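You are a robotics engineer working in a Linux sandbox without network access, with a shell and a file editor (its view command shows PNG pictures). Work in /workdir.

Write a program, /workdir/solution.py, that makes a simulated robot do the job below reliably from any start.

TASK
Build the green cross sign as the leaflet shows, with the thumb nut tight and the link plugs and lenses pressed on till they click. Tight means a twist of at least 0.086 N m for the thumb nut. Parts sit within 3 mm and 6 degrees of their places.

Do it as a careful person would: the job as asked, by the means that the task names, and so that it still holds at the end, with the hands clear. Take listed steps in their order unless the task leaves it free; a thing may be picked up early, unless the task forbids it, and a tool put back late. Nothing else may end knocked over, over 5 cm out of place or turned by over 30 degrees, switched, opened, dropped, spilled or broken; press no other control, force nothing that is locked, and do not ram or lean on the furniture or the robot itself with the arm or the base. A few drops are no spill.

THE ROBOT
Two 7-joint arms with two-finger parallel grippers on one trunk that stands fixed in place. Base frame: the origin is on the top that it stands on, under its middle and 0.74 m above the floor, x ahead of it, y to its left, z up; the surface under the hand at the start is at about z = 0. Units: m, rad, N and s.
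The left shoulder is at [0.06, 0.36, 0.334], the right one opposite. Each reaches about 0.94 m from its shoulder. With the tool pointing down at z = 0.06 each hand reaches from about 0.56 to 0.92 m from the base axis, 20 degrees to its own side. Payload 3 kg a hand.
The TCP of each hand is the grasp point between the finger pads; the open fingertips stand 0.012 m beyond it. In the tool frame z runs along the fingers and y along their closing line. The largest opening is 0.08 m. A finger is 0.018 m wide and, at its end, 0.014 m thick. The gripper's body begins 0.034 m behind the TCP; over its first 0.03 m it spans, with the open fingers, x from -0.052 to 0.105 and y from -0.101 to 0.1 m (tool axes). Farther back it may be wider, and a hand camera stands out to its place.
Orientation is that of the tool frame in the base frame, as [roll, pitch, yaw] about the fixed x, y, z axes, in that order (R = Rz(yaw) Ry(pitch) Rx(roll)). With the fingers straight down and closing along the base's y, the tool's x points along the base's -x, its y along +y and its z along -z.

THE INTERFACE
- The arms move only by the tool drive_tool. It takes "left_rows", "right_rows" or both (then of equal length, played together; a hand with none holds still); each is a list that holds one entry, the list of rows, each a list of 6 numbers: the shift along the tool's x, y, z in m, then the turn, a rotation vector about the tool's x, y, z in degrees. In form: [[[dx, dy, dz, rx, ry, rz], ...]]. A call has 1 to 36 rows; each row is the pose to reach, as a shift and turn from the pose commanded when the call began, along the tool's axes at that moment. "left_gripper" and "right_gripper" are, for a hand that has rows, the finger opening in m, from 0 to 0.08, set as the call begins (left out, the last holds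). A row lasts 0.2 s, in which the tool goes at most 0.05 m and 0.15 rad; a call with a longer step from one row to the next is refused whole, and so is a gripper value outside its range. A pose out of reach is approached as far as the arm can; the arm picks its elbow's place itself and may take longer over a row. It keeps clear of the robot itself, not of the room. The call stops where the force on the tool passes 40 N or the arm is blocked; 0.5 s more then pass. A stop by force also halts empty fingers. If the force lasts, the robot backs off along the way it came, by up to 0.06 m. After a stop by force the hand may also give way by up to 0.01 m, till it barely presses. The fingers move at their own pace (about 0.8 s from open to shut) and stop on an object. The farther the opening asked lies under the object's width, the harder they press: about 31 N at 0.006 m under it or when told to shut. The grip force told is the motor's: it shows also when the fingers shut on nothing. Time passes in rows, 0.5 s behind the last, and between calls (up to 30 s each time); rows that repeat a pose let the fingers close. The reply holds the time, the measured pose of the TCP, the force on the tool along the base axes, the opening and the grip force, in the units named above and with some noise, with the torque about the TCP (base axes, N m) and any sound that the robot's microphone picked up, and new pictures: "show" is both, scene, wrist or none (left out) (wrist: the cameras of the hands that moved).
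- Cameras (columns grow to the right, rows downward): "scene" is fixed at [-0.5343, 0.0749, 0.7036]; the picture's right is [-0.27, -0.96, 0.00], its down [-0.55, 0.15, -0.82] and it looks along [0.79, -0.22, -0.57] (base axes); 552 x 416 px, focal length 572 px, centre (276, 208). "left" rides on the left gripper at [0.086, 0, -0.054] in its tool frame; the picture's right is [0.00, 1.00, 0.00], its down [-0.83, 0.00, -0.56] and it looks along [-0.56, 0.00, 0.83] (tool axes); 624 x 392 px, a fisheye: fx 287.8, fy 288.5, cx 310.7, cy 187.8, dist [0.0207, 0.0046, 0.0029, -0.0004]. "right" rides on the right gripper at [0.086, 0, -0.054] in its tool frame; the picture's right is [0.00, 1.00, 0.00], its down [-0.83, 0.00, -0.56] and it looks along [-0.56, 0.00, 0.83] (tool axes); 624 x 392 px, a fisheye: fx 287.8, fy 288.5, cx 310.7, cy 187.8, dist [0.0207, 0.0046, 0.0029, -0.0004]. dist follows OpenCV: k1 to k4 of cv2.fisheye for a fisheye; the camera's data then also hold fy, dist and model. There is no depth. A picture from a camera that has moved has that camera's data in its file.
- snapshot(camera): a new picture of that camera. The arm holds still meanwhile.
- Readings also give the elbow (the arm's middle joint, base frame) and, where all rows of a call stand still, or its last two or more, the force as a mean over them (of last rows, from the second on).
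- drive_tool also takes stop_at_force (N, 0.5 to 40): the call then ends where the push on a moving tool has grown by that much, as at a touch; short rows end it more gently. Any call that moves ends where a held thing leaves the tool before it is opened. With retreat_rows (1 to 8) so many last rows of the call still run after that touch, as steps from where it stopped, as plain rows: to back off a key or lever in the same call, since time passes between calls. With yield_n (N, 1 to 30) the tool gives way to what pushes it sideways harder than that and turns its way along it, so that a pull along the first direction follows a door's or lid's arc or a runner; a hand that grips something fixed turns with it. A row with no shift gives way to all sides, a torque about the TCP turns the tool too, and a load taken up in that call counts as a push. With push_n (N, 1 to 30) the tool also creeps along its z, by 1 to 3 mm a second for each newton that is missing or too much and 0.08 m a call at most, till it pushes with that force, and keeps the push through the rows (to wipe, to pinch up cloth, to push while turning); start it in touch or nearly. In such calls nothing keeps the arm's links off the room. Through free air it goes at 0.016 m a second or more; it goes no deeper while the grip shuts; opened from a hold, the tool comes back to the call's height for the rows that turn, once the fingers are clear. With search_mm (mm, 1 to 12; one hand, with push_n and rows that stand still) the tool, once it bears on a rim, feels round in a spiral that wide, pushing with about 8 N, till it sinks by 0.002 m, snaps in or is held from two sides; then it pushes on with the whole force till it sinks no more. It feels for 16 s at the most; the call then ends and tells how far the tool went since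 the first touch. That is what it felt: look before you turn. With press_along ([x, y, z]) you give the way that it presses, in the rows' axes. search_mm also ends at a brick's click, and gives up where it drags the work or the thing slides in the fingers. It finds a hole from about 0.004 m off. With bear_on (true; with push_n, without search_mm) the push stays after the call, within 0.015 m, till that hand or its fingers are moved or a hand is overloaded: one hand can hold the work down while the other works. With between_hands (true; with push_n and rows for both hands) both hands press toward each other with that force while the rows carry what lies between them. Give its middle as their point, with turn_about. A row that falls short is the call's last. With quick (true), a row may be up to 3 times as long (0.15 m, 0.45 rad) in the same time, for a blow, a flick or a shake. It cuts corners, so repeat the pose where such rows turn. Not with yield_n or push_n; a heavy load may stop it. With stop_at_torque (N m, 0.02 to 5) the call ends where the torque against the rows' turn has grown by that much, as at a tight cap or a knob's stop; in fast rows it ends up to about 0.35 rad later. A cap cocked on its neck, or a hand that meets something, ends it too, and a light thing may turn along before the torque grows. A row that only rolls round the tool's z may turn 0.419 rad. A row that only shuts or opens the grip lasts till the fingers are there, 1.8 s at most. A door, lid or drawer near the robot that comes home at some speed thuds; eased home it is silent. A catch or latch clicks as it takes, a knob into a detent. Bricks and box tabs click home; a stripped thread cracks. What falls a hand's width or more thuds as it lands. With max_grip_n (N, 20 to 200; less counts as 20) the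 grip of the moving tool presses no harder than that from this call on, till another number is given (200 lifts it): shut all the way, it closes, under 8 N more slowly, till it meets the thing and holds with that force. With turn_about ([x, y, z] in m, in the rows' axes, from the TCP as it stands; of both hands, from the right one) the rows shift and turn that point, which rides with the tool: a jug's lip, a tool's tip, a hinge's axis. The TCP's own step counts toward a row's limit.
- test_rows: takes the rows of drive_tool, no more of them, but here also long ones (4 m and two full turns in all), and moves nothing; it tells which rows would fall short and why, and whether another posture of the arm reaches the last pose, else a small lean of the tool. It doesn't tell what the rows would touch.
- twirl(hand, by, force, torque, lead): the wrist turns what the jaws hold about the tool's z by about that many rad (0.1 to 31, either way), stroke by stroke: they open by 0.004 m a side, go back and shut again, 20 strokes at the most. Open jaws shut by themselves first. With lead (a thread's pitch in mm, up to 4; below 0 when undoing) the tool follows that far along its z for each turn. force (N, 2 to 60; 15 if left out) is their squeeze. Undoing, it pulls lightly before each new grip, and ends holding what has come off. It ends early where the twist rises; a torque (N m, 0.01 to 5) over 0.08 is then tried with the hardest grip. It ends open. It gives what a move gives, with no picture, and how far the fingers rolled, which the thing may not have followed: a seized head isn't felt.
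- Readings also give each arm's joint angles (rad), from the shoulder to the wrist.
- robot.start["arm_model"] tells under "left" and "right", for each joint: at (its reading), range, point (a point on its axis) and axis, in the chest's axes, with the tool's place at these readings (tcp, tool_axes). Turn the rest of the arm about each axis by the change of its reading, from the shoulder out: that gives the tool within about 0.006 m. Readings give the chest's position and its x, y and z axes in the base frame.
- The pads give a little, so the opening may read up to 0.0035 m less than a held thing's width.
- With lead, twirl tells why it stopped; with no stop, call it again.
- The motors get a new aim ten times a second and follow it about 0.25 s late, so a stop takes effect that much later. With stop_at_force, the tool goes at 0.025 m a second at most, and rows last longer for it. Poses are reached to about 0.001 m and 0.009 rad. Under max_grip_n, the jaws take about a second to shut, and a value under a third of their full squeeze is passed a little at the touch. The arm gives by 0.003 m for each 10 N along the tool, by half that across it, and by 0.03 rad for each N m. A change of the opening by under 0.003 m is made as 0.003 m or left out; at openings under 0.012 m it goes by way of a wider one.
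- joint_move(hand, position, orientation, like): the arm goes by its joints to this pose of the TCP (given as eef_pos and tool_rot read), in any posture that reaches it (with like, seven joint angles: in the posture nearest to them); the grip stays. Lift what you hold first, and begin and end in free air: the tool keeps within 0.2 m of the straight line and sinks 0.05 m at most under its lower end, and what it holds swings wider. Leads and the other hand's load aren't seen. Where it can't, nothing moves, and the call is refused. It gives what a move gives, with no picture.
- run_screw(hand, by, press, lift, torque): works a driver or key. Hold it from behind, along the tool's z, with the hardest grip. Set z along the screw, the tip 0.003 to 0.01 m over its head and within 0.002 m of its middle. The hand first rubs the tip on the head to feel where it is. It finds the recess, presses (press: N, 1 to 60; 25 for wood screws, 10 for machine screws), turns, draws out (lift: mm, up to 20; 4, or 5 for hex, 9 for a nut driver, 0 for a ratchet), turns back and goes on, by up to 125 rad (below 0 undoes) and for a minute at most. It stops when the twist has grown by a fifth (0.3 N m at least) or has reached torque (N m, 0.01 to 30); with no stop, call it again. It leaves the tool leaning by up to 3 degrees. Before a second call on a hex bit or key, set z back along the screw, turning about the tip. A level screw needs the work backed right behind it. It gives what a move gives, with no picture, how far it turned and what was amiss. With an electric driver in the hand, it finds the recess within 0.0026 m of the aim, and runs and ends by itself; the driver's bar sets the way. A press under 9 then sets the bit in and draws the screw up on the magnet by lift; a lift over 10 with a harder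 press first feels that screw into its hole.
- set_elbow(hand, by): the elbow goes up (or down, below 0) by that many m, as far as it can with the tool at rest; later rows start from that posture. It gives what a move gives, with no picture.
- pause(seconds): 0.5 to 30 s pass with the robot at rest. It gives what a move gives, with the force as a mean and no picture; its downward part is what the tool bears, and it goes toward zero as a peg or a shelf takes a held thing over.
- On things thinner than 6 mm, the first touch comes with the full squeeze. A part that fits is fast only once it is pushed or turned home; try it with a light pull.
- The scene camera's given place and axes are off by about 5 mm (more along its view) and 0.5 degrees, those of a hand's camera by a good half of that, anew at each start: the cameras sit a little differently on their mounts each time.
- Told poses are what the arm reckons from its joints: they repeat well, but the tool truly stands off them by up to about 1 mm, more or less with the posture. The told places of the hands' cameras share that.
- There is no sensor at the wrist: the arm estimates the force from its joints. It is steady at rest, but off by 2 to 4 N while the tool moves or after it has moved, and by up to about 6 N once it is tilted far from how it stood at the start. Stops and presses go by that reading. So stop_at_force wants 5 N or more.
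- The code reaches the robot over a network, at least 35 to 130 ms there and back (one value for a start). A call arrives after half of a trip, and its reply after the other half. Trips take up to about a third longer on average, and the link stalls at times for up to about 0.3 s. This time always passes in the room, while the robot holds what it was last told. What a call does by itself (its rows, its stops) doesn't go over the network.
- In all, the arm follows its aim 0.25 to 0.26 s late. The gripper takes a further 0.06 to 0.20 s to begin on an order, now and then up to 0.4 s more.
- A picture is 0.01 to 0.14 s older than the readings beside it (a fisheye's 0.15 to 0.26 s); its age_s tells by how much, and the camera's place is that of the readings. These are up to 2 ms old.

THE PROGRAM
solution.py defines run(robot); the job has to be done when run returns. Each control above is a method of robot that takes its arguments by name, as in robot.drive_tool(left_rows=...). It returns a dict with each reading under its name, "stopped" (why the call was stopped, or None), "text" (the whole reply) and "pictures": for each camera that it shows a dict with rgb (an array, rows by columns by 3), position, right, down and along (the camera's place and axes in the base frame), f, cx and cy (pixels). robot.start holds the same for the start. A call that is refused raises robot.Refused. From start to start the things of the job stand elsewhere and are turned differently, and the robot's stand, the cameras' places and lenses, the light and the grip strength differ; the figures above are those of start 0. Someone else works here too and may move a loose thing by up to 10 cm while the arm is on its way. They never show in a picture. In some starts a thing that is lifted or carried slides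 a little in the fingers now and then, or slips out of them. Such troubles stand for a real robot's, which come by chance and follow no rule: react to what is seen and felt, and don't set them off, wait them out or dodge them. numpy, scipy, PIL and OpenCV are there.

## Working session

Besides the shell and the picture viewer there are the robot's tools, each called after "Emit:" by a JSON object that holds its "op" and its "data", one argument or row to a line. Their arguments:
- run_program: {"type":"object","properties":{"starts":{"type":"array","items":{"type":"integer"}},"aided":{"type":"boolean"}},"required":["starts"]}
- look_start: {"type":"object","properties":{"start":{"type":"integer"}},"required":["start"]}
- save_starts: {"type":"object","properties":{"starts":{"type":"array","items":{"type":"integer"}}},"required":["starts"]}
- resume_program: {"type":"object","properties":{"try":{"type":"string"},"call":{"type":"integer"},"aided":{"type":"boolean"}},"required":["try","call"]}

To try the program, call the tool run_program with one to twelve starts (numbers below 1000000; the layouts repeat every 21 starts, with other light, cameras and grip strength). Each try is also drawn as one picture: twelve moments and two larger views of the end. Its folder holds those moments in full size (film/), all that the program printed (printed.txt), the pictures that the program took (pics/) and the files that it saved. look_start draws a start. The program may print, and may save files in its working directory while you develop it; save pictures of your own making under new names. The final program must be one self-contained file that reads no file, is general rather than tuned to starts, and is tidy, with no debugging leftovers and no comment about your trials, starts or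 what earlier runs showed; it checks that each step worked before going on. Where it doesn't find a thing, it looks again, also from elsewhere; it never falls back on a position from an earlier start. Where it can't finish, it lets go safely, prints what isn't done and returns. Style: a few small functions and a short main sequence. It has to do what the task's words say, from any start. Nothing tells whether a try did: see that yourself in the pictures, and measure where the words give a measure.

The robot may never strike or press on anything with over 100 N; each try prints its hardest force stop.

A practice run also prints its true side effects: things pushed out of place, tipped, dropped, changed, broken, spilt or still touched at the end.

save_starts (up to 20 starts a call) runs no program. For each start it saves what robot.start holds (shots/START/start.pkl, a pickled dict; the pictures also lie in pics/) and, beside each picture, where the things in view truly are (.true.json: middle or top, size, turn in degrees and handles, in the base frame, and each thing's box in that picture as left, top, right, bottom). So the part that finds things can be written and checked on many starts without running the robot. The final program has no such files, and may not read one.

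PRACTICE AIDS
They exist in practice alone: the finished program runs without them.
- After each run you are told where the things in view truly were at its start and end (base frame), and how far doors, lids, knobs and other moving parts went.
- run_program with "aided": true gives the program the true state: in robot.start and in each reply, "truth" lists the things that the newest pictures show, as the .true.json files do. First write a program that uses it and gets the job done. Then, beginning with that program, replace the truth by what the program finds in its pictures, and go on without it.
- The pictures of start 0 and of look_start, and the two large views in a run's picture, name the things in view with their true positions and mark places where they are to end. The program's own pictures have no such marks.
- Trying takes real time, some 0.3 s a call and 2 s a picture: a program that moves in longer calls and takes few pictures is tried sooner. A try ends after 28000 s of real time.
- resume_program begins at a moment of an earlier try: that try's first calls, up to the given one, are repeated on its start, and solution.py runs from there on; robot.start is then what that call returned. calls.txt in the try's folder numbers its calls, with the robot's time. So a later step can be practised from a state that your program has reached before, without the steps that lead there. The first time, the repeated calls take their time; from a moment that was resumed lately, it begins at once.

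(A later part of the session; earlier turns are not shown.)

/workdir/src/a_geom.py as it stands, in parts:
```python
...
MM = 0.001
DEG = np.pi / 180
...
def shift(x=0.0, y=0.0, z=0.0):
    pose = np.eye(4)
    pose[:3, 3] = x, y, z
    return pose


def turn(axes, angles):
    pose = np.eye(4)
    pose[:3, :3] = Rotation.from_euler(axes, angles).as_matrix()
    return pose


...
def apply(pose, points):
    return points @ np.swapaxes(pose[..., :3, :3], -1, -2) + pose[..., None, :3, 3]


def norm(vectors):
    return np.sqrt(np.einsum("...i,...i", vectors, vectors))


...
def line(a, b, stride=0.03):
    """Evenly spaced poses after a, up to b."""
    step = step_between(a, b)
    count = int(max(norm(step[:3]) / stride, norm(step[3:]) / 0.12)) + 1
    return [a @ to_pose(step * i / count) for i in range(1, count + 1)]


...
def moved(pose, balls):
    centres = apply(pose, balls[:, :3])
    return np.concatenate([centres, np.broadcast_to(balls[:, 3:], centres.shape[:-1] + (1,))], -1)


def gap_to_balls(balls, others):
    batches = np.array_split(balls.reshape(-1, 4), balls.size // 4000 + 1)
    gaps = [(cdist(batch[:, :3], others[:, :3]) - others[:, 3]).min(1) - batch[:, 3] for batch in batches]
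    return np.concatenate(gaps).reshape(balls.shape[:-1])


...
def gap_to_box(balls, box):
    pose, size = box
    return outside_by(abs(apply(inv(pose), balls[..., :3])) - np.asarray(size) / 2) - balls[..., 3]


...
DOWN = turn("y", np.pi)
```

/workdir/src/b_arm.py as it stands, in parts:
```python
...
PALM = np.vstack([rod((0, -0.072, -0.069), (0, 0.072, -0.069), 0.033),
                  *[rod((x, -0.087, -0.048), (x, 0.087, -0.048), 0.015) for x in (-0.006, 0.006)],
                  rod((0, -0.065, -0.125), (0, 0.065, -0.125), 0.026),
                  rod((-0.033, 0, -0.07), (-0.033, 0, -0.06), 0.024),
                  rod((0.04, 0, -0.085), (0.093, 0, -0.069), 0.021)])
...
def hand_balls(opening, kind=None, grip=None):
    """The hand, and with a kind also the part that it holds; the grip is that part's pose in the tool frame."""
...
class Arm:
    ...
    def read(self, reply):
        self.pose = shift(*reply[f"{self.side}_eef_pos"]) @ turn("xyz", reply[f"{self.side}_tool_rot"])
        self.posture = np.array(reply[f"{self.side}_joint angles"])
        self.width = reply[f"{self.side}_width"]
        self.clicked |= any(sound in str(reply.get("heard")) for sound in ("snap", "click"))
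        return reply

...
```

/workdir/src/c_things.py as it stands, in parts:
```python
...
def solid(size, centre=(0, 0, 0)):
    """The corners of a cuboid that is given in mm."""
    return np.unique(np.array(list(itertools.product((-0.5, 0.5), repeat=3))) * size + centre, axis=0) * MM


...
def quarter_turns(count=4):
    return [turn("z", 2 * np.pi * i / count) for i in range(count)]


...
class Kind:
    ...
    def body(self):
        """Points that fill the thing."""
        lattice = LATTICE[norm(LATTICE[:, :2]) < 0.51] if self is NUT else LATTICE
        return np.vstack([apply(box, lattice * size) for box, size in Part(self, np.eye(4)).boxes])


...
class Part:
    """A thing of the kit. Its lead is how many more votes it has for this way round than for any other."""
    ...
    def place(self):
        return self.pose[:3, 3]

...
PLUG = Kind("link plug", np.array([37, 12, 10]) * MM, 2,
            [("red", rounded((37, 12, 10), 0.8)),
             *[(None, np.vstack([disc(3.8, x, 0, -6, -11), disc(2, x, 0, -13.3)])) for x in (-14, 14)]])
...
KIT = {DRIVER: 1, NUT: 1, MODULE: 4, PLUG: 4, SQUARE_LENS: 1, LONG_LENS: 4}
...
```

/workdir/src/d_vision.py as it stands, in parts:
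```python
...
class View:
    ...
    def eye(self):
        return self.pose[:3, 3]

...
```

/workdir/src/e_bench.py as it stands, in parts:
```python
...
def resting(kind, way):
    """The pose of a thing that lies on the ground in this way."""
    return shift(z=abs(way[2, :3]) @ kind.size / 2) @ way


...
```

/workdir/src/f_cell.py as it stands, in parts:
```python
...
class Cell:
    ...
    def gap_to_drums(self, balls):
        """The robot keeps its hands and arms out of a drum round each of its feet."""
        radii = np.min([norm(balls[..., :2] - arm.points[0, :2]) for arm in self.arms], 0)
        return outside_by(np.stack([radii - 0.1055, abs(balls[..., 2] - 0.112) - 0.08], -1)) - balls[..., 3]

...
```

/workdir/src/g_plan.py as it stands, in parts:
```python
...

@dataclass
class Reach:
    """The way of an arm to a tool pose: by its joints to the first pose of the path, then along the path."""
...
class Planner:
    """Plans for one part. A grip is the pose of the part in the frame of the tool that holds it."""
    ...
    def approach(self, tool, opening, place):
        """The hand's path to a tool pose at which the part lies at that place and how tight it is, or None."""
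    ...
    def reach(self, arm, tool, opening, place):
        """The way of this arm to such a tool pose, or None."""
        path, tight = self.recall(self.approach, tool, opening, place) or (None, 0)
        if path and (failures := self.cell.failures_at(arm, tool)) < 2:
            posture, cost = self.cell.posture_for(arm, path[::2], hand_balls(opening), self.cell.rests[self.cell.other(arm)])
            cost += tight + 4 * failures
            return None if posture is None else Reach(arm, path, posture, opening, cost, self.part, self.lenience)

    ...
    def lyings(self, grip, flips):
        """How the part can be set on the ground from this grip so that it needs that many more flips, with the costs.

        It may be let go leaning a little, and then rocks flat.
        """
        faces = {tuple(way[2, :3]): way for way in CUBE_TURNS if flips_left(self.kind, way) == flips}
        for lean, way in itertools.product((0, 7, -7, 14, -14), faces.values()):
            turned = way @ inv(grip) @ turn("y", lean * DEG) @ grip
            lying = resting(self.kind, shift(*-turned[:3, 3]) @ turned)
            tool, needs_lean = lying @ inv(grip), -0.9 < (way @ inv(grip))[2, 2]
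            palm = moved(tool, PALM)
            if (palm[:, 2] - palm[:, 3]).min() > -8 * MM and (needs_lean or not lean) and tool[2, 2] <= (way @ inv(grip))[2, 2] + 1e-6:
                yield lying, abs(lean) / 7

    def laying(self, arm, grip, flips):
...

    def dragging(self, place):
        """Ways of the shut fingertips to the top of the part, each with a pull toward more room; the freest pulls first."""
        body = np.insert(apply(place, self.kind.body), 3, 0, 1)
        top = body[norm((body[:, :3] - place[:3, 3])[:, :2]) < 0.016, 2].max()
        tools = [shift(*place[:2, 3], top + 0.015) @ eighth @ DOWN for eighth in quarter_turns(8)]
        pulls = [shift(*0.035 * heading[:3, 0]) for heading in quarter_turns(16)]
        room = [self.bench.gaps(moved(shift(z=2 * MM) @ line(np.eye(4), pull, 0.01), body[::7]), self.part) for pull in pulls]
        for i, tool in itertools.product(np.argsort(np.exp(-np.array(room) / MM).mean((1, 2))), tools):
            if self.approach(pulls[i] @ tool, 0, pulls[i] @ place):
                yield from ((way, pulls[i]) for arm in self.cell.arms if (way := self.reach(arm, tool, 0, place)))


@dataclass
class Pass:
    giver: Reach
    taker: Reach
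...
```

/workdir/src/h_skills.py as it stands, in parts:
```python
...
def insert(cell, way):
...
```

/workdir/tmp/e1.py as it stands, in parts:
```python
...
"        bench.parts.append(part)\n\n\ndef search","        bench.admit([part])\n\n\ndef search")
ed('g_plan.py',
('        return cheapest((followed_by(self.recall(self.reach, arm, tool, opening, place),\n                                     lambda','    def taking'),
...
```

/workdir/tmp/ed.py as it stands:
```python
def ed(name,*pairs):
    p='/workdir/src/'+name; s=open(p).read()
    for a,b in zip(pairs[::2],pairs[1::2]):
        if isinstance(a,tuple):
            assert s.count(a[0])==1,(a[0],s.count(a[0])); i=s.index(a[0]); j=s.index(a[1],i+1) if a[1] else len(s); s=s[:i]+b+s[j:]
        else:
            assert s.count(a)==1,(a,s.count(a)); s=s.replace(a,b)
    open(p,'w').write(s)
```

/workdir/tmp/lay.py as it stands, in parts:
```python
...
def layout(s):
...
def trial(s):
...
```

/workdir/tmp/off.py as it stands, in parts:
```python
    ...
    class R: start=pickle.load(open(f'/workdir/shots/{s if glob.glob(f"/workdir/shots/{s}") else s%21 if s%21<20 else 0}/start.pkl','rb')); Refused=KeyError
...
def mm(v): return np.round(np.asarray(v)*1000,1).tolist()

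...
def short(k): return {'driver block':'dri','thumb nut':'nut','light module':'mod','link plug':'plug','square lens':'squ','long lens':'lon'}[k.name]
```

```bash
cd /workdir; cp solution.py tmp/good_034.py; python3 tmp/sm.py 034 | sed 's/[0-9]*:pressed 0.28 True/P/g'; cat runs/034_*/printed.txt
```

```text
== start63: 70:dri short5 176:mod short8 248:grip mod [-9.1 0 -9.0 0 -1.4 0] [0.62 0] 
  255!!there is less room round mod than it seemed L 
  273!!mod differs 
  278!!mod is not where it was 292:found [ 368 -287   18] [-0. -0. -1.]  0.69 
  311!!a mod slipped 325:found [ 248 -179   18] [-0. -0. -1.]  0.69 L L 
  671!!a plug slipped 696:found [315 137   6] [-0. -1. -0.]  0.75 
  727!!there is less room round plug than it seemed 734:laid 0.0022 0 P L 889<the force on the tool passed its limit at 42 N (the readings> 890:lon home [0.6 0.1 -2.3 0.2 -0.2 0] P L 1027:grip lon [-1.9 -0.7 1.5 -6.3 3.8 -16.6] [0.89 0] 1029<thud > 
  1031!!a lon slipped 1073:found [ 475 -446   20] [ 0. -0. -1.]  0.66 1090:grip lon [-2.8 0 1.4 -79.5 -0.3 -161.5] [0.73 0] L 1126:grip lon [-0.2 0 0.2 0 -4.1 0] [0.79 0] 
  1127!!there is less room round lon than it seemed L 1159:grip lon [-0.3 0 -0.1 -0.1 -0.7 -179.9] [0.84 0] | refs 2 snaps 9
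== start64: 149:grip mod [0.6 0 -0.3 0 -0.2 0] [0.38 0] 189:mod short8 L 
  364!!plug is not where it was 372:found [ 102 -151    6] [-0. -1. -0.]  0.76 L L 551:grip plug [1.1 0 -2.5 0 -1.9 0] [0.35 0] 554:plug short8 P L 
  762!!lon differs 817:grip lon [4.4 1.6 2.4 3.7 -0.1 -6.4] [0.66 0] L | refs 8 snaps 9
== start65: 
  62!!a dri slipped 66:found [  57 -175    6] [-0. -0.  1.]  0.73 L 
  100!!dri differs L 253:mod short8 L L 507:grip plug [-0.5 0 0.3 0 -0.2 0] [0.28 0] 
  544!!a plug slipped 563:found [255   4   6] [ 0. -1. -0.]  0.76 P L L L 947:grip lon [-0.1 0 -0.1 0 -0.1 0] [0.35 0] L | refs 1 snaps 9
== start66: L P 
  371!!there is less room round plug than it seemed L 
  484!!plug is not where it was 520:found [356 234   6] [ 0. -1.  0.]  0.69 L 
  556!!plug is not where it was 572:found [357 -48  18] [-0. -1.  0.]  0.86 P 
  660!!plug is not where it was 724:found [ 88 132   6] [-0. -1. -0.]  0.85 L 817:grip plug [0.5 0 1.0 0 -1.2 0] [0.38 0] 
  876!!lon is not where it was 888:found [ 558 -262   21] [0. 0. 1.]  0.60 941:grip lon [0.3 0 -0.1 0 -0.1 0] [0.39 0] L 1032:grip lon [-9.6 2.7 2.3 3.7 3.2 18.0] [0.6 0] 1038:grip lon [-0.6 0.2 0.1 0.3 0.3 0.5] [0.28 0] L L | refs 49 snaps 9
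== start67: L L P L P 526:grip plug [4.3 0 -2.8 0 1.6 0.2] [0.33 0] 531:grip plug [-0.5 0 0.1 0 0 0.1] [0.32 0] 534:laid 0.0029 0 P L 834:grip lon [7.5 -3.0 7.8 -13.7 -0.1 11.6] [0.99 0] L | refs 3 snaps 9
== start68: L L L 
  458!!plug is not where it was 466:found [111 146   6] [ 0. -1. -0.]  0.81 518:plug searched [2.6 0 -0.3 -0.3 0.2 -0.2] P L L L | refs 1 snaps 9
== start69: 
  131!!right arm finds no free way to [0.09 0.08 0.06] 154:grip nut [3.5 0 -1.9 0 -0.3 0] [0.58 0] 162:laid 0.0038 0 234:mod short8 265:grip mod [0.1 0 0.5 0 0.1 0] [0.36 0] L 
  448!!plug is not where it was 463:found [289  87   6] [-0. -1. -0.]  0.76 L P L L L | refs 21 snaps 9
== start70: 
  300!!there is less room round plug than it seemed L L 
  437!!fingers met something on their way to plug 453:found [330 -58  18] [ 0. -1.  0.]  0.73 L L L 754:grip squ [-0.1 0 -0.1 0 0 0] [0.35 0] L 
  903!!lon is not where it was 918:found [ 636 -293   21] [-0. -0.  1.]  0.79 L | refs 4 snaps 9
== start71: 
  61!!fingers did not shut on dri 83:found [  54 -138    6] [-0.  0.  1.]  0.71 203:grip mod [0.5 0 -0.1 0 -0.2 -0.1] [0.34 0] 282:grip mod [-0.9 0 0.2 0 -0.3 0] [0.37 0] L L L L L 717:grip squ [0.3 0 0.3 0 -0.4 0] [0.37 0] L 752:grip squ [-0.5 0 0.2 0 0 0] [0.37 0] L 922:grip lon [0.2 0 0.2 0 0.1 180.0] [0.28 0] 926:grip lon [-0.7 0 -0.3 0 -0.3 -0.1] [0.3 0] | refs 2 snaps 9
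== start72: L 102:dri short5 274:grip mod [0.1 0.1 -2.6 3.3 14.0 17.1] [0.4 0] 280:grip mod [-4.5 0.8 7.3 7.0 16.8 0.8] [0.62 0] 
  281!!there is less room round mod than it seemed L L L P 
  537!!plug is not where it was 545:found [146 235   6] [-0. -1.  0.]  0.72 L L L 
  812!!lon differs L 948:grip lon [0.7 0 -0.2 0.2 0.1 0.4] [0.38 0] 954:grip lon [0 0 0.4 0 -0.2 0] [0.32 0] L | refs 5 snaps 9
== start73: 
  97!!no nut can be grasped where it lies 
  103!!no nut can be grasped where it lies 
  117!!there is less room round nut than it seemed 
  118!!no nut can be grasped where it lies 
  155!!there is less room round nut than it seemed 178:grip nut [0.1 0 0.3 0 -0.2 0] [0.36 0] L L 470<thud > 
  472!!a plug slipped 499:found [142 -38   4] [ 0.  0. -1.]  0.85 L 638:plug searched [-2.6 -0.1 0.5 0.5 0.2 0] 640:plug home [-2.7 0.1 -0.6 0.1 0.1 0.1] P 
  665!!plug is not where it was 682:found [403 202   6] [-0. -1. -0.]  0.66 L 
  842!!a lon slipped 861:found [ 556 -274   27] [-0.  1. -0.]  0.58 877:grip lon [23.5 0.1 56.9 -0.1 -180.0 0.4] [0.63 0] 883:grip lon [-0.1 0 0.2 -0.1 0.3 0] [0.39 0] L L 
  930!!lon differs L 1058:grip lon [-0.1 0 -0.1 0 0 0] [0.38 0] L 
  1124!!a lon slipped 1140:found [ 527 -367   21] [0. 0. 1.]  0.90 L | refs 14 snaps 9
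== start78: L 183:mod short8 L 290:mod short8 316:grip mod [-3.0 -1.6 1.3 -7.8 -0.3 -21.3] [0.65 0] 321:grip mod [-4.0 0 3.1 0 -0.9 0] [0.67 0] L 
  543!!fingers did not shut on plug 575:found [406 275   6] [ 0. -1. -0.]  0.69 
  597!!left arm finds no free way to [ 0.36 -0.05  0.08] L 707:squ short4 709:squ searched [0.2 -3.6 -1.9 -2.1 -0.3 0.5] L 857:grip lon [0.4 0 0 0 0.1 0] [0.34 0] 864:grip lon [-0.1 0 -0.4 0 0.1 0] [0.31 0] L | refs 1 snaps 9
```

```bash
cd /workdir && cat tmp/fin.py; OMP_NUM_THREADS=1 python3 tmp/fin.py 034
```

```text
from off import *
runs=[r.split('/')[1] for a in sys.argv[1:] for r in sorted(glob.glob(f'runs/{a}' if '_' in a else f'runs/{a}_*'))]
for run in runs:
    D=[{k:d[k] for k in('n','truth','mine')} for f in sorted(glob.glob(f'/workdir/runs/{run}/pics*.pkl')) for d in load(f)]
    last={}; base=None
    for d in D:
        for t in d['truth'] or []:
            if 'base' in t['name'] or 'sign' in t['name'] and 'leaflet' not in t['name']: base=t
        for p in D[-1]['mine']['parts']:
            if p['fitted']:
                for t in true_parts(d):
                    if t.kind.name==p['kind'] and norm(t.place-p['pose'][:3,3])<.012: last[p['kind'],tuple(p['pose'][:3,3].round(3))]=(d['n'],step_between(p['pose'],t.turned_like(p['pose'])),t.tilt)
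    s=''
    for k in KIT:
        R=[v for (n,_),v in last.items() if n==k.name]
        if R: s+=f" {short(k)}{len(R)}: {max(norm(v[1][:2]) for v in R)*1e3:.1f} z{max((v[1][2] for v in R),key=abs)*1e3:.1f} y{max(abs(v[1][5]) for v in R)/DEG:.0f} t{max(v[2] for v in R)} |"
    print(run[4:],s)
start63  dri1: 1.0 z-0.0 y1 t0 | nut1: 0.3 z-0.0 y2 t0 | mod4: 1.0 z-0.0 y0 t0 | plug4: 1.0 z0.5 y0 t0 | squ1: 0.3 z-0.0 y0 t0 | lon3: 1.0 z-0.0 y0 t0 |
start64  dri1: 0.4 z0.0 y0 t0 | nut1: 1.0 z0.0 y2 t0 | mod4: 0.9 z0.0 y1 t0 | plug4: 1.0 z0.5 y1 t2 | squ1: 1.0 z0.0 y0 t0 | lon3: 0.9 z0.0 y0 t0 |
start65  dri1: 0.9 z0.0 y0 t0 | nut1: 0.9 z0.0 y1 t0 | mod4: 0.9 z0.0 y0 t0 | plug4: 1.6 z0.5 y0 t1 | squ1: 0.9 z0.0 y0 t0 | lon3: 0.9 z0.0 y0 t0 |
start66  dri1: 0.3 z-0.0 y0 t0 | nut1: 0.9 z-0.0 y1 t0 | mod4: 0.5 z-0.0 y0 t0 | plug4: 0.8 z0.5 y0 t1 | squ1: 0.9 z-0.0 y0 t0 | lon3: 0.8 z-0.0 y0 t0 |
start67  dri1: 1.4 z-0.0 y0 t0 | nut1: 0.9 z-0.0 y1 t0 | mod4: 1.2 z-0.0 y1 t0 | plug4: 1.5 z0.5 y1 t2 | squ1: 0.9 z-0.0 y0 t0 | lon3: 0.9 z-0.0 y0 t0 |
start68  dri1: 0.8 z0.0 y2 t0 | nut1: 0.8 z0.0 y1 t0 | mod4: 1.0 z0.0 y1 t0 | plug4: 1.4 z0.5 y1 t1 | squ1: 0.8 z0.0 y0 t0 | lon3: 0.8 z0.0 y0 t0 |
start69  dri1: 0.4 z-0.0 y0 t0 | nut1: 0.4 z-0.0 y2 t0 | mod4: 0.7 z-0.0 y0 t0 | plug4: 1.2 z0.5 y0 t2 | squ1: 0.4 z-0.0 y0 t0 | lon3: 0.7 z-0.0 y0 t0 |
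start70  dri1: 1.0 z-0.0 y0 t0 | nut1: 1.0 z-0.0 y1 t0 | mod4: 1.1 z-0.0 y0 t0 | plug4: 0.9 z0.5 y0 t2 | squ1: 1.0 z-0.0 y0 t0 | lon3: 1.0 z-0.0 y0 t0 |
start71  dri1: 0.5 z-0.0 y1 t0 | nut1: 0.5 z-0.0 y2 t0 | mod4: 0.7 z-0.0 y1 t0 | plug4: 0.6 z0.5 y1 t1 | squ1: 0.5 z-0.0 y0 t0 | lon3: 1.1 z-0.0 y0 t0 |
start72  dri1: 0.7 z0.0 y0 t0 | nut1: 0.7 z0.0 y1 t0 | mod4: 0.9 z0.0 y0 t0 | plug4: 1.1 z0.5 y0 t1 | squ1: 0.7 z0.0 y0 t0 | lon3: 0.7 z0.0 y0 t0 |
start73  dri1: 0.7 z0.0 y0 t0 | nut1: 0.7 z0.0 y2 t0 | mod4: 1.0 z0.0 y0 t0 | plug4: 1.4 z0.5 y0 t1 | squ1: 0.7 z0.0 y0 t0 | lon3: 1.0 z0.0 y0 t0 |
start78  dri1: 0.5 z-0.0 y0 t0 | nut1: 0.5 z-0.0 y1 t0 | mod4: 0.8 z-0.0 y0 t0 | plug4: 1.2 z0.5 y0 t0 | squ1: 0.5 z-0.0 y0 t0 | lon3: 0.6 z-0.0 y0 t0 |
```

```bash
cd /workdir && grep -h twirl runs/034_*/log.txt | sed 's/.*q \[[^]]*\]//' | cut -c1-260 | sort | uniq -c | sort -rn | head -30; grep -h ">> turned" runs/034_*/log.txt | tr '\n' ' '
```

```text
      4  None fingers rolled: 18.85 | strokes: 7 
      4  None fingers rolled: 15.708 | strokes: 6 
      3  None fingers rolled: 18.326 | strokes: 7 
      2  the twist at the wrist rose to the torque asked for fingers rolled: 1.763 | strokes: 3 | stopped: the twist at the wrist rose to the torque asked for 
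      2  None fingers rolled: 15.882 | strokes: 6 
      1  the twist at the wrist rose to the torque asked for fingers rolled: 4.782 | strokes: 4 | stopped: the twist at the wrist rose to the torque asked for 
      1  the twist at the wrist rose to the torque asked for fingers rolled: 3.211 | strokes: 4 | stopped: the twist at the wrist rose to the torque asked for 
      1  the twist at the wrist rose to the torque asked for fingers rolled: 3.037 | strokes: 4 | stopped: the twist at the wrist rose to the torque asked for 
      1  the twist at the wrist rose to the torque asked for fingers rolled: 18.256 | strokes: 8 | stopped: the twist at the wrist rose to the torque asked for 
      1  the twist at the wrist rose to the torque asked for fingers rolled: 18.239 | strokes: 8 | stopped: the twist at the wrist rose to the torque asked for 
      1  the twist at the wrist rose to the torque asked for fingers rolled: 17.61 | strokes: 8 | stopped: the twist at the wrist rose to the torque asked for 
      1  the twist at the wrist rose to the torque asked for fingers rolled: 16.912 | strokes: 8 | stopped: the twist at the wrist rose to the torque asked for 
      1  the twist at the wrist rose to the torque asked for fingers rolled: 1.484 | strokes: 3 | stopped: the twist at the wrist rose to the torque asked for 
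      1  the twist at the wrist rose to the torque asked for fingers rolled: 0.977 | strokes: 2 | stopped: the twist at the wrist rose to the torque asked for 
      1  the twist at the wrist rose to the torque asked for fingers rolled: 0.803 | strokes: 2 | stopped: the twist at the wrist rose to the torque asked for 
      1  None fingers rolled: 20.769 | strokes: 7 
      1  None fingers rolled: 20.246 | strokes: 7 
      1  None fingers rolled: 20.071 | strokes: 7 
      1  None fingers rolled: 19.897 | strokes: 7 
      1  None fingers rolled: 19.548 | strokes: 7 
      1  None fingers rolled: 19.373 | strokes: 7 
      1  None fingers rolled: 17.453 | strokes: 7 
>> turned 3.2223 0.0026 >> turned 2.8027 -0.0002 >> turned 3.0833 0.0031 >> turned 2.9028 0.0002 >> turned 3.1667 0.0027 >> turned 2.5 0.0002 >> turned 0.2806 -0.0001 >> turned 3.1112 0.0031 >> turned 2.5277 0.0005 >> turned 0.2806 0.0003 >> turned 3.1944 0.0032 >> turned 2.5277 0.0007 >> turned 0.2362 0.0005 >> turned 2.9167 0.0027 >> turned 2.5 0.0002 >> turned 0.511 -0.0003 >> turned 2.9167 0.0034 >> turned 3.0001 0.0004 >> turned 0.1555 0.0002 >> turned 2.7777 0.0027 >> turned 2.5 0.0002 >> turned 0.7611 -0.0006 >> turned 3.0001 0.0031 >> turned 2.9055 0.0002 >> turned 3.3055 0.0028 >> turned 2.6916 0.0001 >> turned 2.9167 0.003 >> turned 3.0001 0.0 >> turned 0.1278 -0.0001 >> turned 3.0001 0.0039 >> turned 2.5 0.0014 >> turned 0.4834 0.0009 
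```

View /workdir/runs/034_start78/film.png

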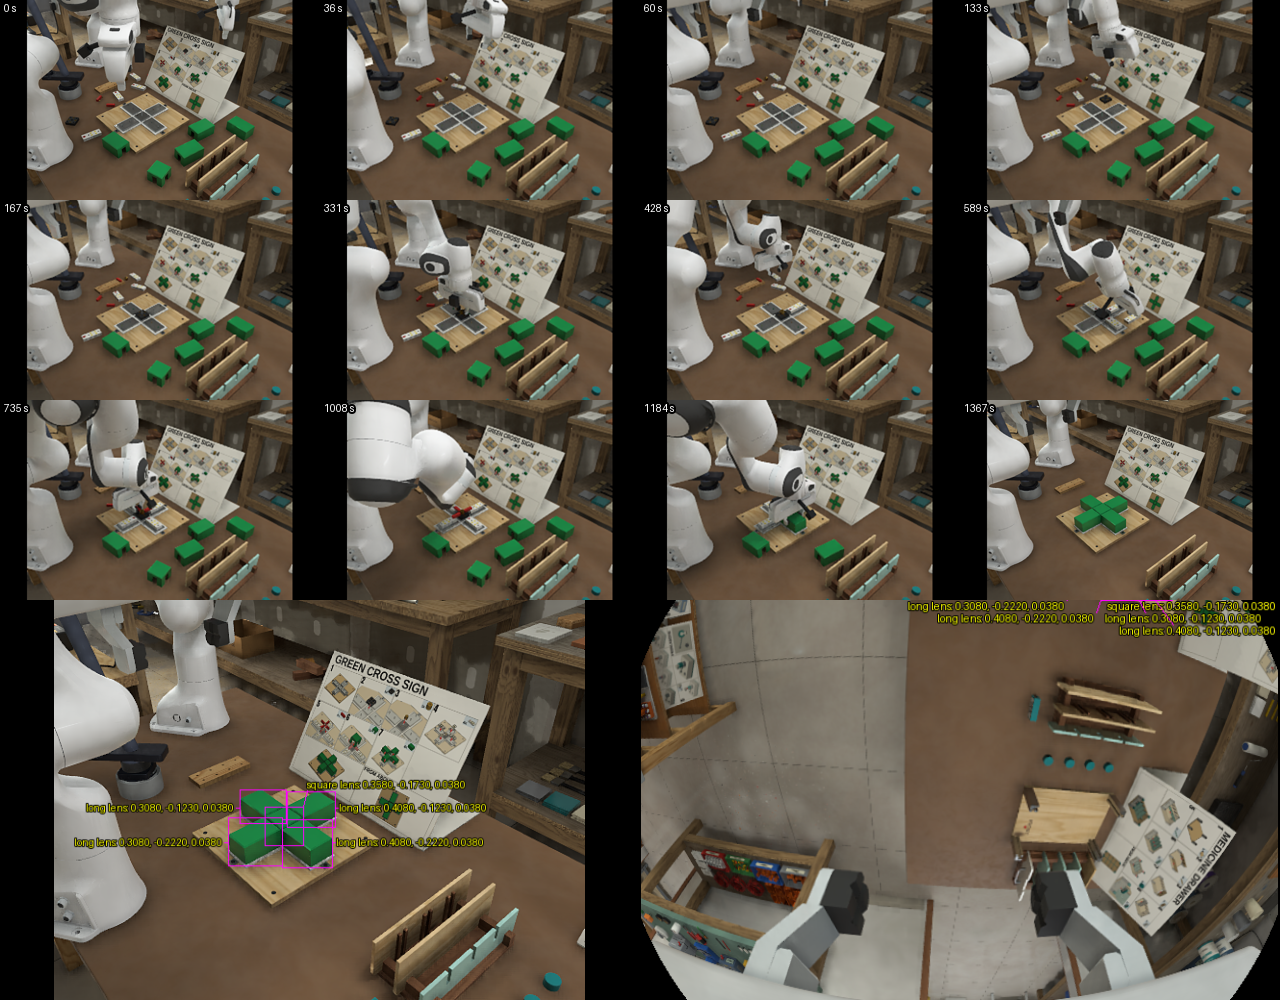

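```bash
cd /workdir && cat tmp/tl.py | head -20; OMP_NUM_THREADS=1 python3 tmp/tl.py 034_start63 232 312 mod | cut -c1-210 | grep -v joint_move | head -60
```

```text
from off import *
# tl.py RUN from to kindshort : timeline of notes and truth vs mine near the tool
run,a,b,K=sys.argv[1],int(sys.argv[2]),int(sys.argv[3]),sys.argv[4]
k=[k for k in KIT if short(k)==K][0]
D={d['n']:d for f in sorted(glob.glob(f'/workdir/runs/{run}/pics*.pkl')) for d in load(f)}
def up(P): i=abs(P[2,:3]).argmax(); return f"{'-+'[int(P[2,i]>0)]}{'xyz'[i]}{np.degrees(np.arccos(min(1,abs(P[2,i])))):.0f}"
for i,l in enumerate(open(f'runs/{run}/log.txt').read().split('\n')[a-1:b],a):
    if l.startswith('>>'): print('   ',i,l[3:130].replace(k.name,'').replace(', ',' '))
    elif 'snapshot' in l:
        d=D[int(l.split()[1])]; s=d['cam']; S=d['state']; P=shift(*S[s+'_eef_pos'])@turn('xyz',S[s+'_tool_rot']); _,p,g=d['mine']['arms'][s]
        M=[q['pose'] for q in d['mine']['parts'] if q['kind']==k.name and not q['fitted']]+([P@g] if p else [])
        I=lambda v:np.round(np.array(v)*1e3).astype(int).tolist()
        print(d['n'],d['tag'][-1][:6],s[0],I(P[:3,3]),f't{np.degrees(np.arccos(min(1,-P[2,2]))):.0f}','T',*[(*I(t['centre']),int(t['yaw']),t['tilt']) for t in d['truth'] or [] if t['name']==k.name and norm((t['centre']-P[:3,3])[:2])<.08],'M',*[(*I(m[:3,3]),round(yaw(m)),up(m)) for m in M if norm((m-P)[:2,3])<.08])
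203 find_a l [87, -197, 72] t26 T (107, -244, 6, -65, 0) M (107, -244, 6, -66, '+z0')
    238 seen  [-0.8 -0.1 -0.0 0.0 0.0 0.3] 0.7918 166.1
208 pick_u l [96, -219, 17] t26 T (107, -244, 6, -65, 0) M (107, -243, 6, -65, '+z0')
212 check_ l [86, -197, 71] t26 T (97, -222, 58, -65, 6) M (97, -221, 61, -65, '+z0')
    248 grip  [-9.1 0.0 -9.0 -0.0 -1.4 0.0] [0.62 0.0]
217 check_ l [324, -83, 107] t65 T (334, -73, 80, 42, 97) (308, -123, 28, 135, 0) M (323, -84, 76, -42, '-x0')
    254 grip  [0.0 0.0 -0.2 -0.0 -0.7 0.0] [0.69 0.0]
    255 SETBACK there is less room round the  than it seemed
222 check_ l [392, -263, 106] t66 T (380, -275, 76, -134, 100) (407, -222, 28, -45, 0) M (393, -262, 75, -13, '-x0')
    261 grip  [0.2 0.0 0.2 -0.0 -1.6 0.0] [0.54 0.0]
    264 laid 0.0005 2
232 find_a l [339, -279, 134] t26 T (368, -287, 18, -135, 180) M (358, -297, 47, -171, '-x0')
    273 SETBACK the  does not lie as it seemed to
236 find_a l [368, -287, 82] t0 T (368, -287, 18, -135, 180) (407, -222, 28, -45, 0) M (367, -287, 18, -136, '+z0')
    278 SETBACK the  is not where it was
239 look_f l [325, -287, 170] t0 T (368, -287, 18, -135, 180) M
243 look_f l [368, -329, 170] t0 T (368, -287, 18, -135, 180) M
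246 look_f l [410, -287, 170] t0 T (368, -287, 18, -135, 180) (407, -222, 28, -45, 0) M
249 look_f l [368, -244, 170] t0 T (368, -287, 18, -135, 180) (407, -222, 28, -45, 0) M
    292 found  [0.3678 -0.2872 0.018] [-0.0 -0.0 -1.0] 0.6904 33.35 True
253 find_a l [368, -287, 82] t0 T (368, -287, 18, -135, 180) (407, -222, 28, -45, 0) M (368, -287, 18, -135, '-z0')
    297 seen  [-1.0 -0.1 -0.0 0.0 0.0 0.1] 0.6904 33.35
258 pick_u l [369, -287, 26] t0 T (368, -287, 18, -135, 180) (407, -222, 28, -45, 0) M (369, -287, 18, -136, '-z0')
262 check_ l [368, -286, 83] t0 T (368, -287, 75, -135, 180) (407, -222, 28, -45, 0) M (369, -286, 75, -136, '-z0')
    307 grip  [-0.4 0.0 0.1 0.0 -0.2 -0.0] [0.6 0.0]
    311 SETBACK a  slipped out of the fingers
```

```bash
cd /workdir && cat tmp/stress.py tmp/lay.py
```

```text
_check = Arm.check_load
_DICE = []
def _drop(self, reply):
    if not _DICE: _DICE.append(np.random.default_rng(int(self.robot.start['pictures']['left']['rgb'].sum())))
    by_joints = any(f.name == 'joint_move' for f in traceback.extract_stack()[-3:])
    rate = {PLUG: 0.5, DRIVER: 2.5, NUT: 3, SQUARE_LENS: 2.5, MODULE: 1.6}.get(self.part and self.part.kind, 1) * (0.09 if by_joints else 0.008)
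    if self.part and self.width > 8 * MM and _DICE[0].random() < rate:
        note("FORCED", self.pose[2, 3])
        self.robot.drive_tool(**self.rows([self.aim]), **{f"{self.side}_gripper": min(0.08, self.width + 0.008)})
        reply = self.read(self.robot.drive_tool(**self.rows([self.aim]), **{f"{self.side}_gripper": 0.0}))
    _check(self, reply)
Arm.check_load = _drop
from off import *
from truth import truth
import os
def layout(s):
    T={(x['name'],tuple(x['centre'])):x for x in truth(s)}
    if os.path.exists(f'runs/011_start{s}'):
        T={(x['name'],tuple(x['centre'])):x for d in load(f'runs/011_start{s}/pics.pkl') for x in d['truth']}
    c=cell_for(s); b=c.bench; N={k.name:k for k in KIT}
    b.base=shift(.358,-.1725,.006)@turn('z',45*DEG); M=np.eye(4)
    if s==18: nb=shift(.3307,-.2752,.006); M=nb@inv(b.base); b.base=nb
    leaf=M@shift(.551,.021)@turn('z',-45*DEG); b.block=M@shift(.174,.082,.006)@turn('z',-45*DEG)
    for x in T.values():
        P=shift(*x['centre'])@turn('z',x['yaw']*DEG)
        if x['name']=='sign leaflet': leaf=shift(z=-x['centre'][2])@P
        if x['name']=='plug block': b.block=P
        if x['name'] in N:
            k=N[x['name']]
            if k is PLUG: P=P@turn('x',x['tilt']*DEG)@shift(z=.0045); P[2,3]=.006 if x['tilt'] else .018
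            b.parts.append(Part(k,P))
    b.leaflet=leaf@shift(y=-.0965)@ON_ITS_STAND
    b.rack=M@shift(.6235,-.4315,.042)@turn('z',-135*DEG); b.list_fixtures()
    for a in c.arms: a.posture=c.rests[a]; a.pose=a.aim=PARKING[a.side]
    return c

def trial(s):
    c=layout(s); b=c.bench; out=[]; t0=time.time()
    for k,n in KIT.items():
        seats=[b.base@q@shift(SEATS[k][0]*MM,0,SEATS[k][1]*MM) for q in quarter_turns()[:n]]
        while seats:
            L=b.loose(k)
            if not L: b.parts+=[Part(k,x,fitted=True) for x in seats]; break
            t=time.time()
            for len_,step in itertools.product((0,MM,2*MM),(Planner.taking,Planner.freeing)):
                if r:=cheapest((step(Planner(c,p,len_),p.pose) for p in L),3): break
            p=r.part if r else L[0]; P=Planner(c,p,MM)
            if not r: out.append(f'**FAIL {k.name} {mm(p.place[:2])} {yaw(p.pose)}**'); pose=seats[0]
            else:
                g=inv(r.path[-1])@p.pose; f=P.finishing(r.arm,g); how='' if isinstance(f,Reach) else 'p' if f else 'S'
                out.append(f'{k.name[:3]}:{r.arm.side[0].upper()}{how}{r.cost:.0f}'+'!'*round(len_/MM)+(f'({time.time()-t:.0f}s)' if time.time()-t>8 else ''))
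                pose=f.path[-1]@g if how=='' else seats[0]
            i=np.argmin([norm(x[:3,3]-pose[:3,3]) for x in seats]); p.pose=seats.pop(i); p.fitted=True
    return f'{s} {time.time()-t0:.0f}s '+' '.join(o for o in out if '!' in o or '*' in o or '(' in o)
if __name__=='__main__':
    from multiprocessing import Pool
    for r in Pool(2).imap(trial,[int(a) for a in sys.argv[1:]] or range(20)): print(r,flush=True)
```

```bash
cd /workdir/tmp && cat > e.py <<'E'
from ed import ed
ed('g_plan.py','''        It may be let go leaning a little, and then rocks flat.
''','''        It may be let go leaning a little, and then rocks flat. If it sits deep between the fingers, it is let go higher.
''','''            palm = moved(tool, PALM)
''','''            palm, tips = moved(tool, PALM), apply(tool, solid((18, 0, 0), (0, 0, 12)))
''','''                yield lying, abs(lean) / 7
''','''                yield shift(z=np.clip(MM - tips[:, 2].min(), 0, 4 * self.lenience)) @ lying, abs(lean) / 7
''')
E
python3 e.py; cd ..; cat > tmp/fz.py <<'E'
from lay import *
def gaps(c,p):
    pts=np.insert(apply(p.pose,p.kind.body[::3]),3,0,1); b=c.bench
    return (min(gap_to_box(pts,x).min() for q in b.parts if q is not p for x in q.boxes), min(gap_to_box(pts,x).min() for x in b.fixtures), gap_to_balls(pts,c.trunk).min())
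if __name__=='__main__':
    G={}
    for s in range(20):
        c=layout(s)
        for p in c.bench.parts:
            if p.place[2]<.017 or p.kind is not PLUG: G.setdefault(short(p.kind),[]).append(gaps(c,p))
    for k,g in G.items(): print(k,len(g),[mm(np.percentile(x,[0,5,20])) for x in np.transpose(g)])
E
OMP_NUM_THREADS=1 python3 tmp/fz.py
```

```text
dri 20 [[20.0, 20.3, 24.6], [6.7, 12.0, 21.6], [19.6, 19.8, 40.0]]
mod 80 [[17.9, 18.4, 23.8], [1.3, 8.2, 16.6], [8.3, 34.5, 83.5]]
plug 77 [[19.8, 21.9, 29.4], [0.1, 2.9, 18.7], [18.3, 44.6, 66.8]]
lon 80 [[15.7, 17.5, 22.4], [-1.5, 2.4, 10.8], [38.3, 71.2, 223.2]]
squ 20 [[21.2, 21.4, 28.4], [4.4, 8.2, 20.5], [59.8, 86.5, 155.4]]
nut 19 [[23.0, 25.2, 27.5], [0.1, 1.0, 7.7], [15.1, 24.7, 66.4]]
```

```bash
cd /workdir && sed -i 's/^def trial(s):\n    c=layout(s)/XX/' tmp/lay.py && python3 - <<'E'
s=open('/workdir/tmp/lay.py').read()
s=s.replace("def trial(s):\n    c=layout(s);","def trial(s,c=None):\n    c=c or layout(s);")
open('/workdir/tmp/lay.py','w').write(s)
E
cat > tmp/fz2.py <<'E'
from fz import *
REAL=np.array([p.place[:2] for s in range(20) if s!=18 for p in layout(s).bench.parts])
def fuzz(n):
    s=[x for x in range(20) if x!=18][n%19]; c=layout(s); R=np.random.default_rng(n)
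    for _ in range(6):
        for p in c.bench.parts:
            if p.kind is PLUG and p.place[2]>.017: continue
            old=p.pose; p.pose=shift(*(p.place+np.r_[R.normal(0,.03,2),0]))@turn('z',R.uniform(0,6.28))@shift(*-p.place)@old
            if norm(REAL-p.place[:2]).min()>.02 or (np.array(gaps(c,p))<[.017,.005,.012]).any(): p.pose=old
    return c
def one(n): return trial(n,fuzz(n))
if __name__=='__main__':
    from multiprocessing import Pool
    for r in Pool(2).imap(one,range(int(sys.argv[1]),int(sys.argv[2]))): print(r,flush=True)
E
OMP_NUM_THREADS=1 timeout 560 python3 tmp/fz2.py 0 76 > tmp/o1.txt; wc -l tmp/o1.txt; grep -E '\*|!' tmp/o1.txt
```

```text
63 tmp/o1.txt
9 21s **FAIL light module [128.4, -284.8] -51.0**
18 21s dri:LS9!(11s)
22 24s lin:LS15!
24 21s **FAIL light module [150.0, -290.4] -36.9**
44 32s lin:LS10!!(13s)
49 17s lig:LS10!!
```

```bash
cd /workdir && cat > tmp/fz3.py <<'E'
from fz import *
def one(n):
    c=layout(3); b=c.bench; R=np.random.default_rng(n); k=list(KIT)[n%6]
    while True:
        a,r=R.uniform(-.5,1.9),R.uniform(.08,.15)
        xy=(.06+r*np.cos(a),-.36+r*np.sin(a)) if n//6%2 else R.uniform((0,-.1),(.12,.1))
        way=turn('x',np.pi/2) if k is PLUG else np.eye(4)
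        p=Part(k,shift(*xy)@turn('z',R.uniform(0,6.28))@resting(k,way)); b.parts=[p]
        if 3*MM<gap_to_balls(np.insert(apply(p.pose,k.body[::3]),3,0,1),c.trunk).min()<.04: break
    t=time.time(); how='FAIL'
    for len_,step in itertools.product((0,2*MM),(Planner.taking,Planner.freeing)):
        if step(Planner(c,p,len_),p.pose): how='ok'; break
    else:
        if w:=next(Planner(c,p,2*MM).dragging(p.pose),None): how=f'drag{np.degrees(np.arccos(-w[0].path[-1][2,2])):.0f}'
    return how,short(k),'foot' if n//6%2 else 'mast',mm(p.place[:2]),round(r*1e3) if n//6%2 else '',yaw(p.pose),round(time.time()-t)
if __name__=='__main__':
    from multiprocessing import Pool
    out=list(Pool(2).imap(one,range(int(sys.argv[1]))))
    print(sum(o[0]=='ok' for o in out),len(out))
    for o in sorted(out,key=lambda o:o[2]):
        if o[0]!='ok': print(*o)
E
OMP_NUM_THREADS=1 timeout 560 python3 tmp/fz3.py 144
```

```text
125 144
FAIL dri foot [133.1, -286.0] 104 132.8 5
FAIL nut foot [160.9, -355.9] 101 -45.7 6
FAIL nut foot [155.4, -395.4] 102 -101.6 6
FAIL lon foot [148.1, -295.8] 109 125.6 13
FAIL nut foot [145.9, -394.0] 92 -7.9 6
FAIL mod foot [163.0, -371.2] 104 -116.1 5
FAIL lon foot [98.0, -232.8] 133 167.4 12
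FAIL nut foot [138.2, -317.8] 89 -175.1 6
FAIL lon foot [176.2, -347.4] 117 -86.2 14
FAIL dri foot [154.1, -318.9] 103 -151.0 6
FAIL nut foot [138.8, -394.7] 86 45.2 7
FAIL plug foot [141.2, -311.1] 95 -31.8 7
FAIL nut foot [119.7, -288.2] 93 -59.1 7
FAIL nut foot [152.7, -336.3] 96 65.5 7
FAIL mod foot [164.2, -381.0] 106 -88.7 6
FAIL nut foot [148.9, -392.5] 95 107.7 7
FAIL mod foot [113.1, -260.2] 113 156.0 6
FAIL plug foot [147.9, -320.5] 96 -36.8 7
FAIL plug mast [60.7, 31.6]  -83.8 8
```

```bash
cd /workdir/tmp && cp -r ../src src_bak_034 && cat > e.py <<'E'
from ed import ed
ed('g_plan.py',('    def dragging(','@dataclass\nclass Pass'),'''    def dragging(self, place):
        """Ways of the shut fingertips to the top of the part, each with a pull toward more room; the freest pulls first."""
        body = np.insert(apply(place, self.kind.body), 3, 0, 1)
        top = body[body[:, 2] > body[norm((body[:, :3] - place[:3, 3])[:, :2]) < 0.016, 2].max() - MM, :3]
        pulls = [shift(*0.035 * heading[:3, 0]) for heading in quarter_turns(16)]
        swept = np.array([moved(shift(z=2 * MM) @ line(np.eye(4), pull, 0.01), body[::7]) for pull in pulls])
        crowding = np.exp(-self.bench.gaps(swept, self.part) / MM) + np.exp(-gap_to_balls(swept, self.cell.trunk) / 0.03)
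        for i, tilt, eighth in itertools.product(np.argsort(crowding.mean((1, 2))), (0, 30, 50), quarter_turns(8)):
            spot = (0.3 * top.mean(0) + 0.7 * top[norm(top - apply(pulls[i], top).mean(0)).argmin()]) if tilt else top.mean(0)
            tool = shift(*spot + [0, 0, 3 * MM]) @ eighth @ turn("y", tilt * DEG) @ DOWN @ shift(-9 * MM * np.sign(tilt), 0, -0.012)
            if self.approach(pulls[i] @ tool, 0, pulls[i] @ place):
                yield from ((way, pulls[i]) for arm in self.cell.arms if (way := self.reach(arm, tool, 0, place)))


''')
E
python3 e.py; cd ..; OMP_NUM_THREADS=1 timeout 560 python3 tmp/fz3.py 144
```

```text
125 144
FAIL dri foot [133.1, -286.0] 104 132.8 7
FAIL nut foot [160.9, -355.9] 101 -45.7 7
FAIL nut foot [155.4, -395.4] 102 -101.6 7
FAIL lon foot [148.1, -295.8] 109 125.6 15
FAIL nut foot [145.9, -394.0] 92 -7.9 7
FAIL mod foot [163.0, -371.2] 104 -116.1 6
FAIL lon foot [98.0, -232.8] 133 167.4 15
FAIL nut foot [138.2, -317.8] 89 -175.1 7
FAIL lon foot [176.2, -347.4] 117 -86.2 15
FAIL dri foot [154.1, -318.9] 103 -151.0 6
FAIL nut foot [138.8, -394.7] 86 45.2 7
FAIL plug foot [141.2, -311.1] 95 -31.8 7
FAIL nut foot [119.7, -288.2] 93 -59.1 8
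FAIL nut foot [152.7, -336.3] 96 65.5 7
FAIL mod foot [164.2, -381.0] 106 -88.7 6
FAIL nut foot [148.9, -392.5] 95 107.7 7
FAIL mod foot [113.1, -260.2] 113 156.0 6
FAIL plug foot [147.9, -320.5] 96 -36.8 7
FAIL plug mast [60.7, 31.6]  -83.8 8
```

```bash
cd /workdir && cat > tmp/x.py <<'E'
from fz import *
c=layout(3); b=c.bench; b.parts=[]
# how near the foot's axis can the shut fingertips get at height h, by tilt
for h in (.004,.015,.045):
  for tilt in (0,-20,-35,20,30,40,50,57):
    best=(1,None)
    for ang in (0,45,70):
      res=[]
      for r in np.arange(.08,.16,.004):
        for e in quarter_turns(16):
            tool=shift(.06+r*np.cos(ang*DEG),-.36+r*np.sin(ang*DEG),h)@e@turn('y',tilt*DEG)@DOWN@shift(-9*MM*np.sign(tilt),0,-.012)
            B=moved(tool,hand_balls(0))
            if c.gap_to_drums(B).min()>0 and b.gaps(B).min()>0: res.append(r); break
        if res: break
      print(h,tilt,ang,mm(res),end=' | ')
    print()
E
OMP_NUM_THREADS=1 python3 tmp/x.py; grep -h -i "REFUSED\|blocked" runs/03*/log.txt | sed 's/.*REFUSED//; s/.*stopped[^:]*://' | sed 's/[0-9.]\+/N/g' | cut -c1-200 | sort | uniq -c | sort -rn | head; head -30 tmp/guard.py
```

```text
0.004 0 0 [] | 0.004 0 45 [] | 0.004 0 70 [] | 
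0.004 -20 0 [] | 0.004 -20 45 [] | 0.004 -20 70 [] | 
0.004 -35 0 [] | 0.004 -35 45 [] | 0.004 -35 70 [] | 
0.004 20 0 [] | 0.004 20 45 [] | 0.004 20 70 [] | 
0.004 30 0 [] | 0.004 30 45 [] | 0.004 30 70 [] | 
0.004 40 0 [] | 0.004 40 45 [] | 0.004 40 70 [] | 
0.004 50 0 [] | 0.004 50 45 [] | 0.004 50 70 [] | 
0.004 57 0 [] | 0.004 57 45 [] | 0.004 57 70 [] | 
0.015 0 0 [] | 0.015 0 45 [] | 0.015 0 70 [] | 
0.015 -20 0 [128.0] | 0.015 -20 45 [128.0] | 0.015 -20 70 [128.0] | 
0.015 -35 0 [108.0] | 0.015 -35 45 [120.0] | 0.015 -35 70 [108.0] | 
0.015 20 0 [] | 0.015 20 45 [] | 0.015 20 70 [156.0] | 
0.015 30 0 [148.0] | 0.015 30 45 [148.0] | 0.015 30 70 [148.0] | 
0.015 40 0 [136.0] | 0.015 40 45 [136.0] | 0.015 40 70 [136.0] | 
0.015 50 0 [120.0] | 0.015 50 45 [124.0] | 0.015 50 70 [120.0] | 
0.015 57 0 [] | 0.015 57 45 [] | 0.015 57 70 [] | 
0.045 0 0 [] | 0.045 0 45 [] | 0.045 0 70 [] | 
0.045 -20 0 [128.0] | 0.045 -20 45 [128.0] | 0.045 -20 70 [128.0] | 
0.045 -35 0 [108.0] | 0.045 -35 45 [108.0] | 0.045 -35 70 [108.0] | 
0.045 20 0 [] | 0.045 20 45 [] | 0.045 20 70 [156.0] | 
0.045 30 0 [148.0] | 0.045 30 45 [148.0] | 0.045 30 70 [148.0] | 
0.045 40 0 [136.0] | 0.045 40 45 [136.0] | 0.045 40 70 [136.0] | 
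0.045 50 0 [120.0] | 0.045 50 45 [120.0] | 0.045 50 70 [120.0] | 
0.045 57 0 [108.0] | 0.045 57 45 [108.0] | 0.045 57 70 [108.0] | 
    197  it found no way there; nothing moved
from off import *
import re
def events():
    bad,good=[],[]
    for f in glob.glob('/workdir/runs/*/log.txt'):
        for l in open(f):
            if (m:=re.search(r" q (\[[^]]*\])",l)):
                side='left' if re.search(r"'left",l[:60]) else 'right'
                (bad if 'robots body' in l.replace("'",'') else good).append((side,np.array(eval(m[1])),f.split('/')[3]))
    return bad,good
if __name__=='__main__':
    bad,good=events(); c=cell_for(6); seen=[]
    for side,q,run in bad:
        if any(norm(q-o)<.1 for o in seen): continue
        seen.append(q); a=c.left if side=='left' else c.right
        L=a.balls(q,hand_balls(.04)); s=''
        for i in range(3,8):
            B=L[i][0]; d=norm(B[:,:2])-B[:,3]; j=d.argmin(); s+=f' | {i}: r{d[j]*1e3:.0f} z{B[j,2]*1e3:.0f} m{gap_to_balls(B,MAST).min()*1e3:.0f}'
        print(run,side[0],mm(a.jacobian(q)[0][0,:3,3]),s)
```

```bash
cd /workdir && sed -i 's/(0, 30, 50), quarter_turns(8)/(0, -35, 50), quarter_turns(8)/' src/g_plan.py && OMP_NUM_THREADS=1 timeout 560 python3 tmp/fz3.py 144
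```

```text
125 144
drag35 dri foot [133.1, -286.0] 104 132.8 5
FAIL nut foot [160.9, -355.9] 101 -45.7 6
FAIL nut foot [155.4, -395.4] 102 -101.6 6
FAIL lon foot [148.1, -295.8] 109 125.6 13
FAIL nut foot [145.9, -394.0] 92 -7.9 6
FAIL mod foot [163.0, -371.2] 104 -116.1 5
FAIL lon foot [98.0, -232.8] 133 167.4 14
FAIL nut foot [138.2, -317.8] 89 -175.1 7
FAIL lon foot [176.2, -347.4] 117 -86.2 14
FAIL dri foot [154.1, -318.9] 103 -151.0 6
FAIL nut foot [138.8, -394.7] 86 45.2 7
FAIL plug foot [141.2, -311.1] 95 -31.8 7
FAIL nut foot [119.7, -288.2] 93 -59.1 7
FAIL nut foot [152.7, -336.3] 96 65.5 7
drag35 mod foot [164.2, -381.0] 106 -88.7 5
FAIL nut foot [148.9, -392.5] 95 107.7 7
FAIL mod foot [113.1, -260.2] 113 156.0 6
FAIL plug foot [147.9, -320.5] 96 -36.8 7
drag35 plug mast [60.7, 31.6]  -83.8 8
```

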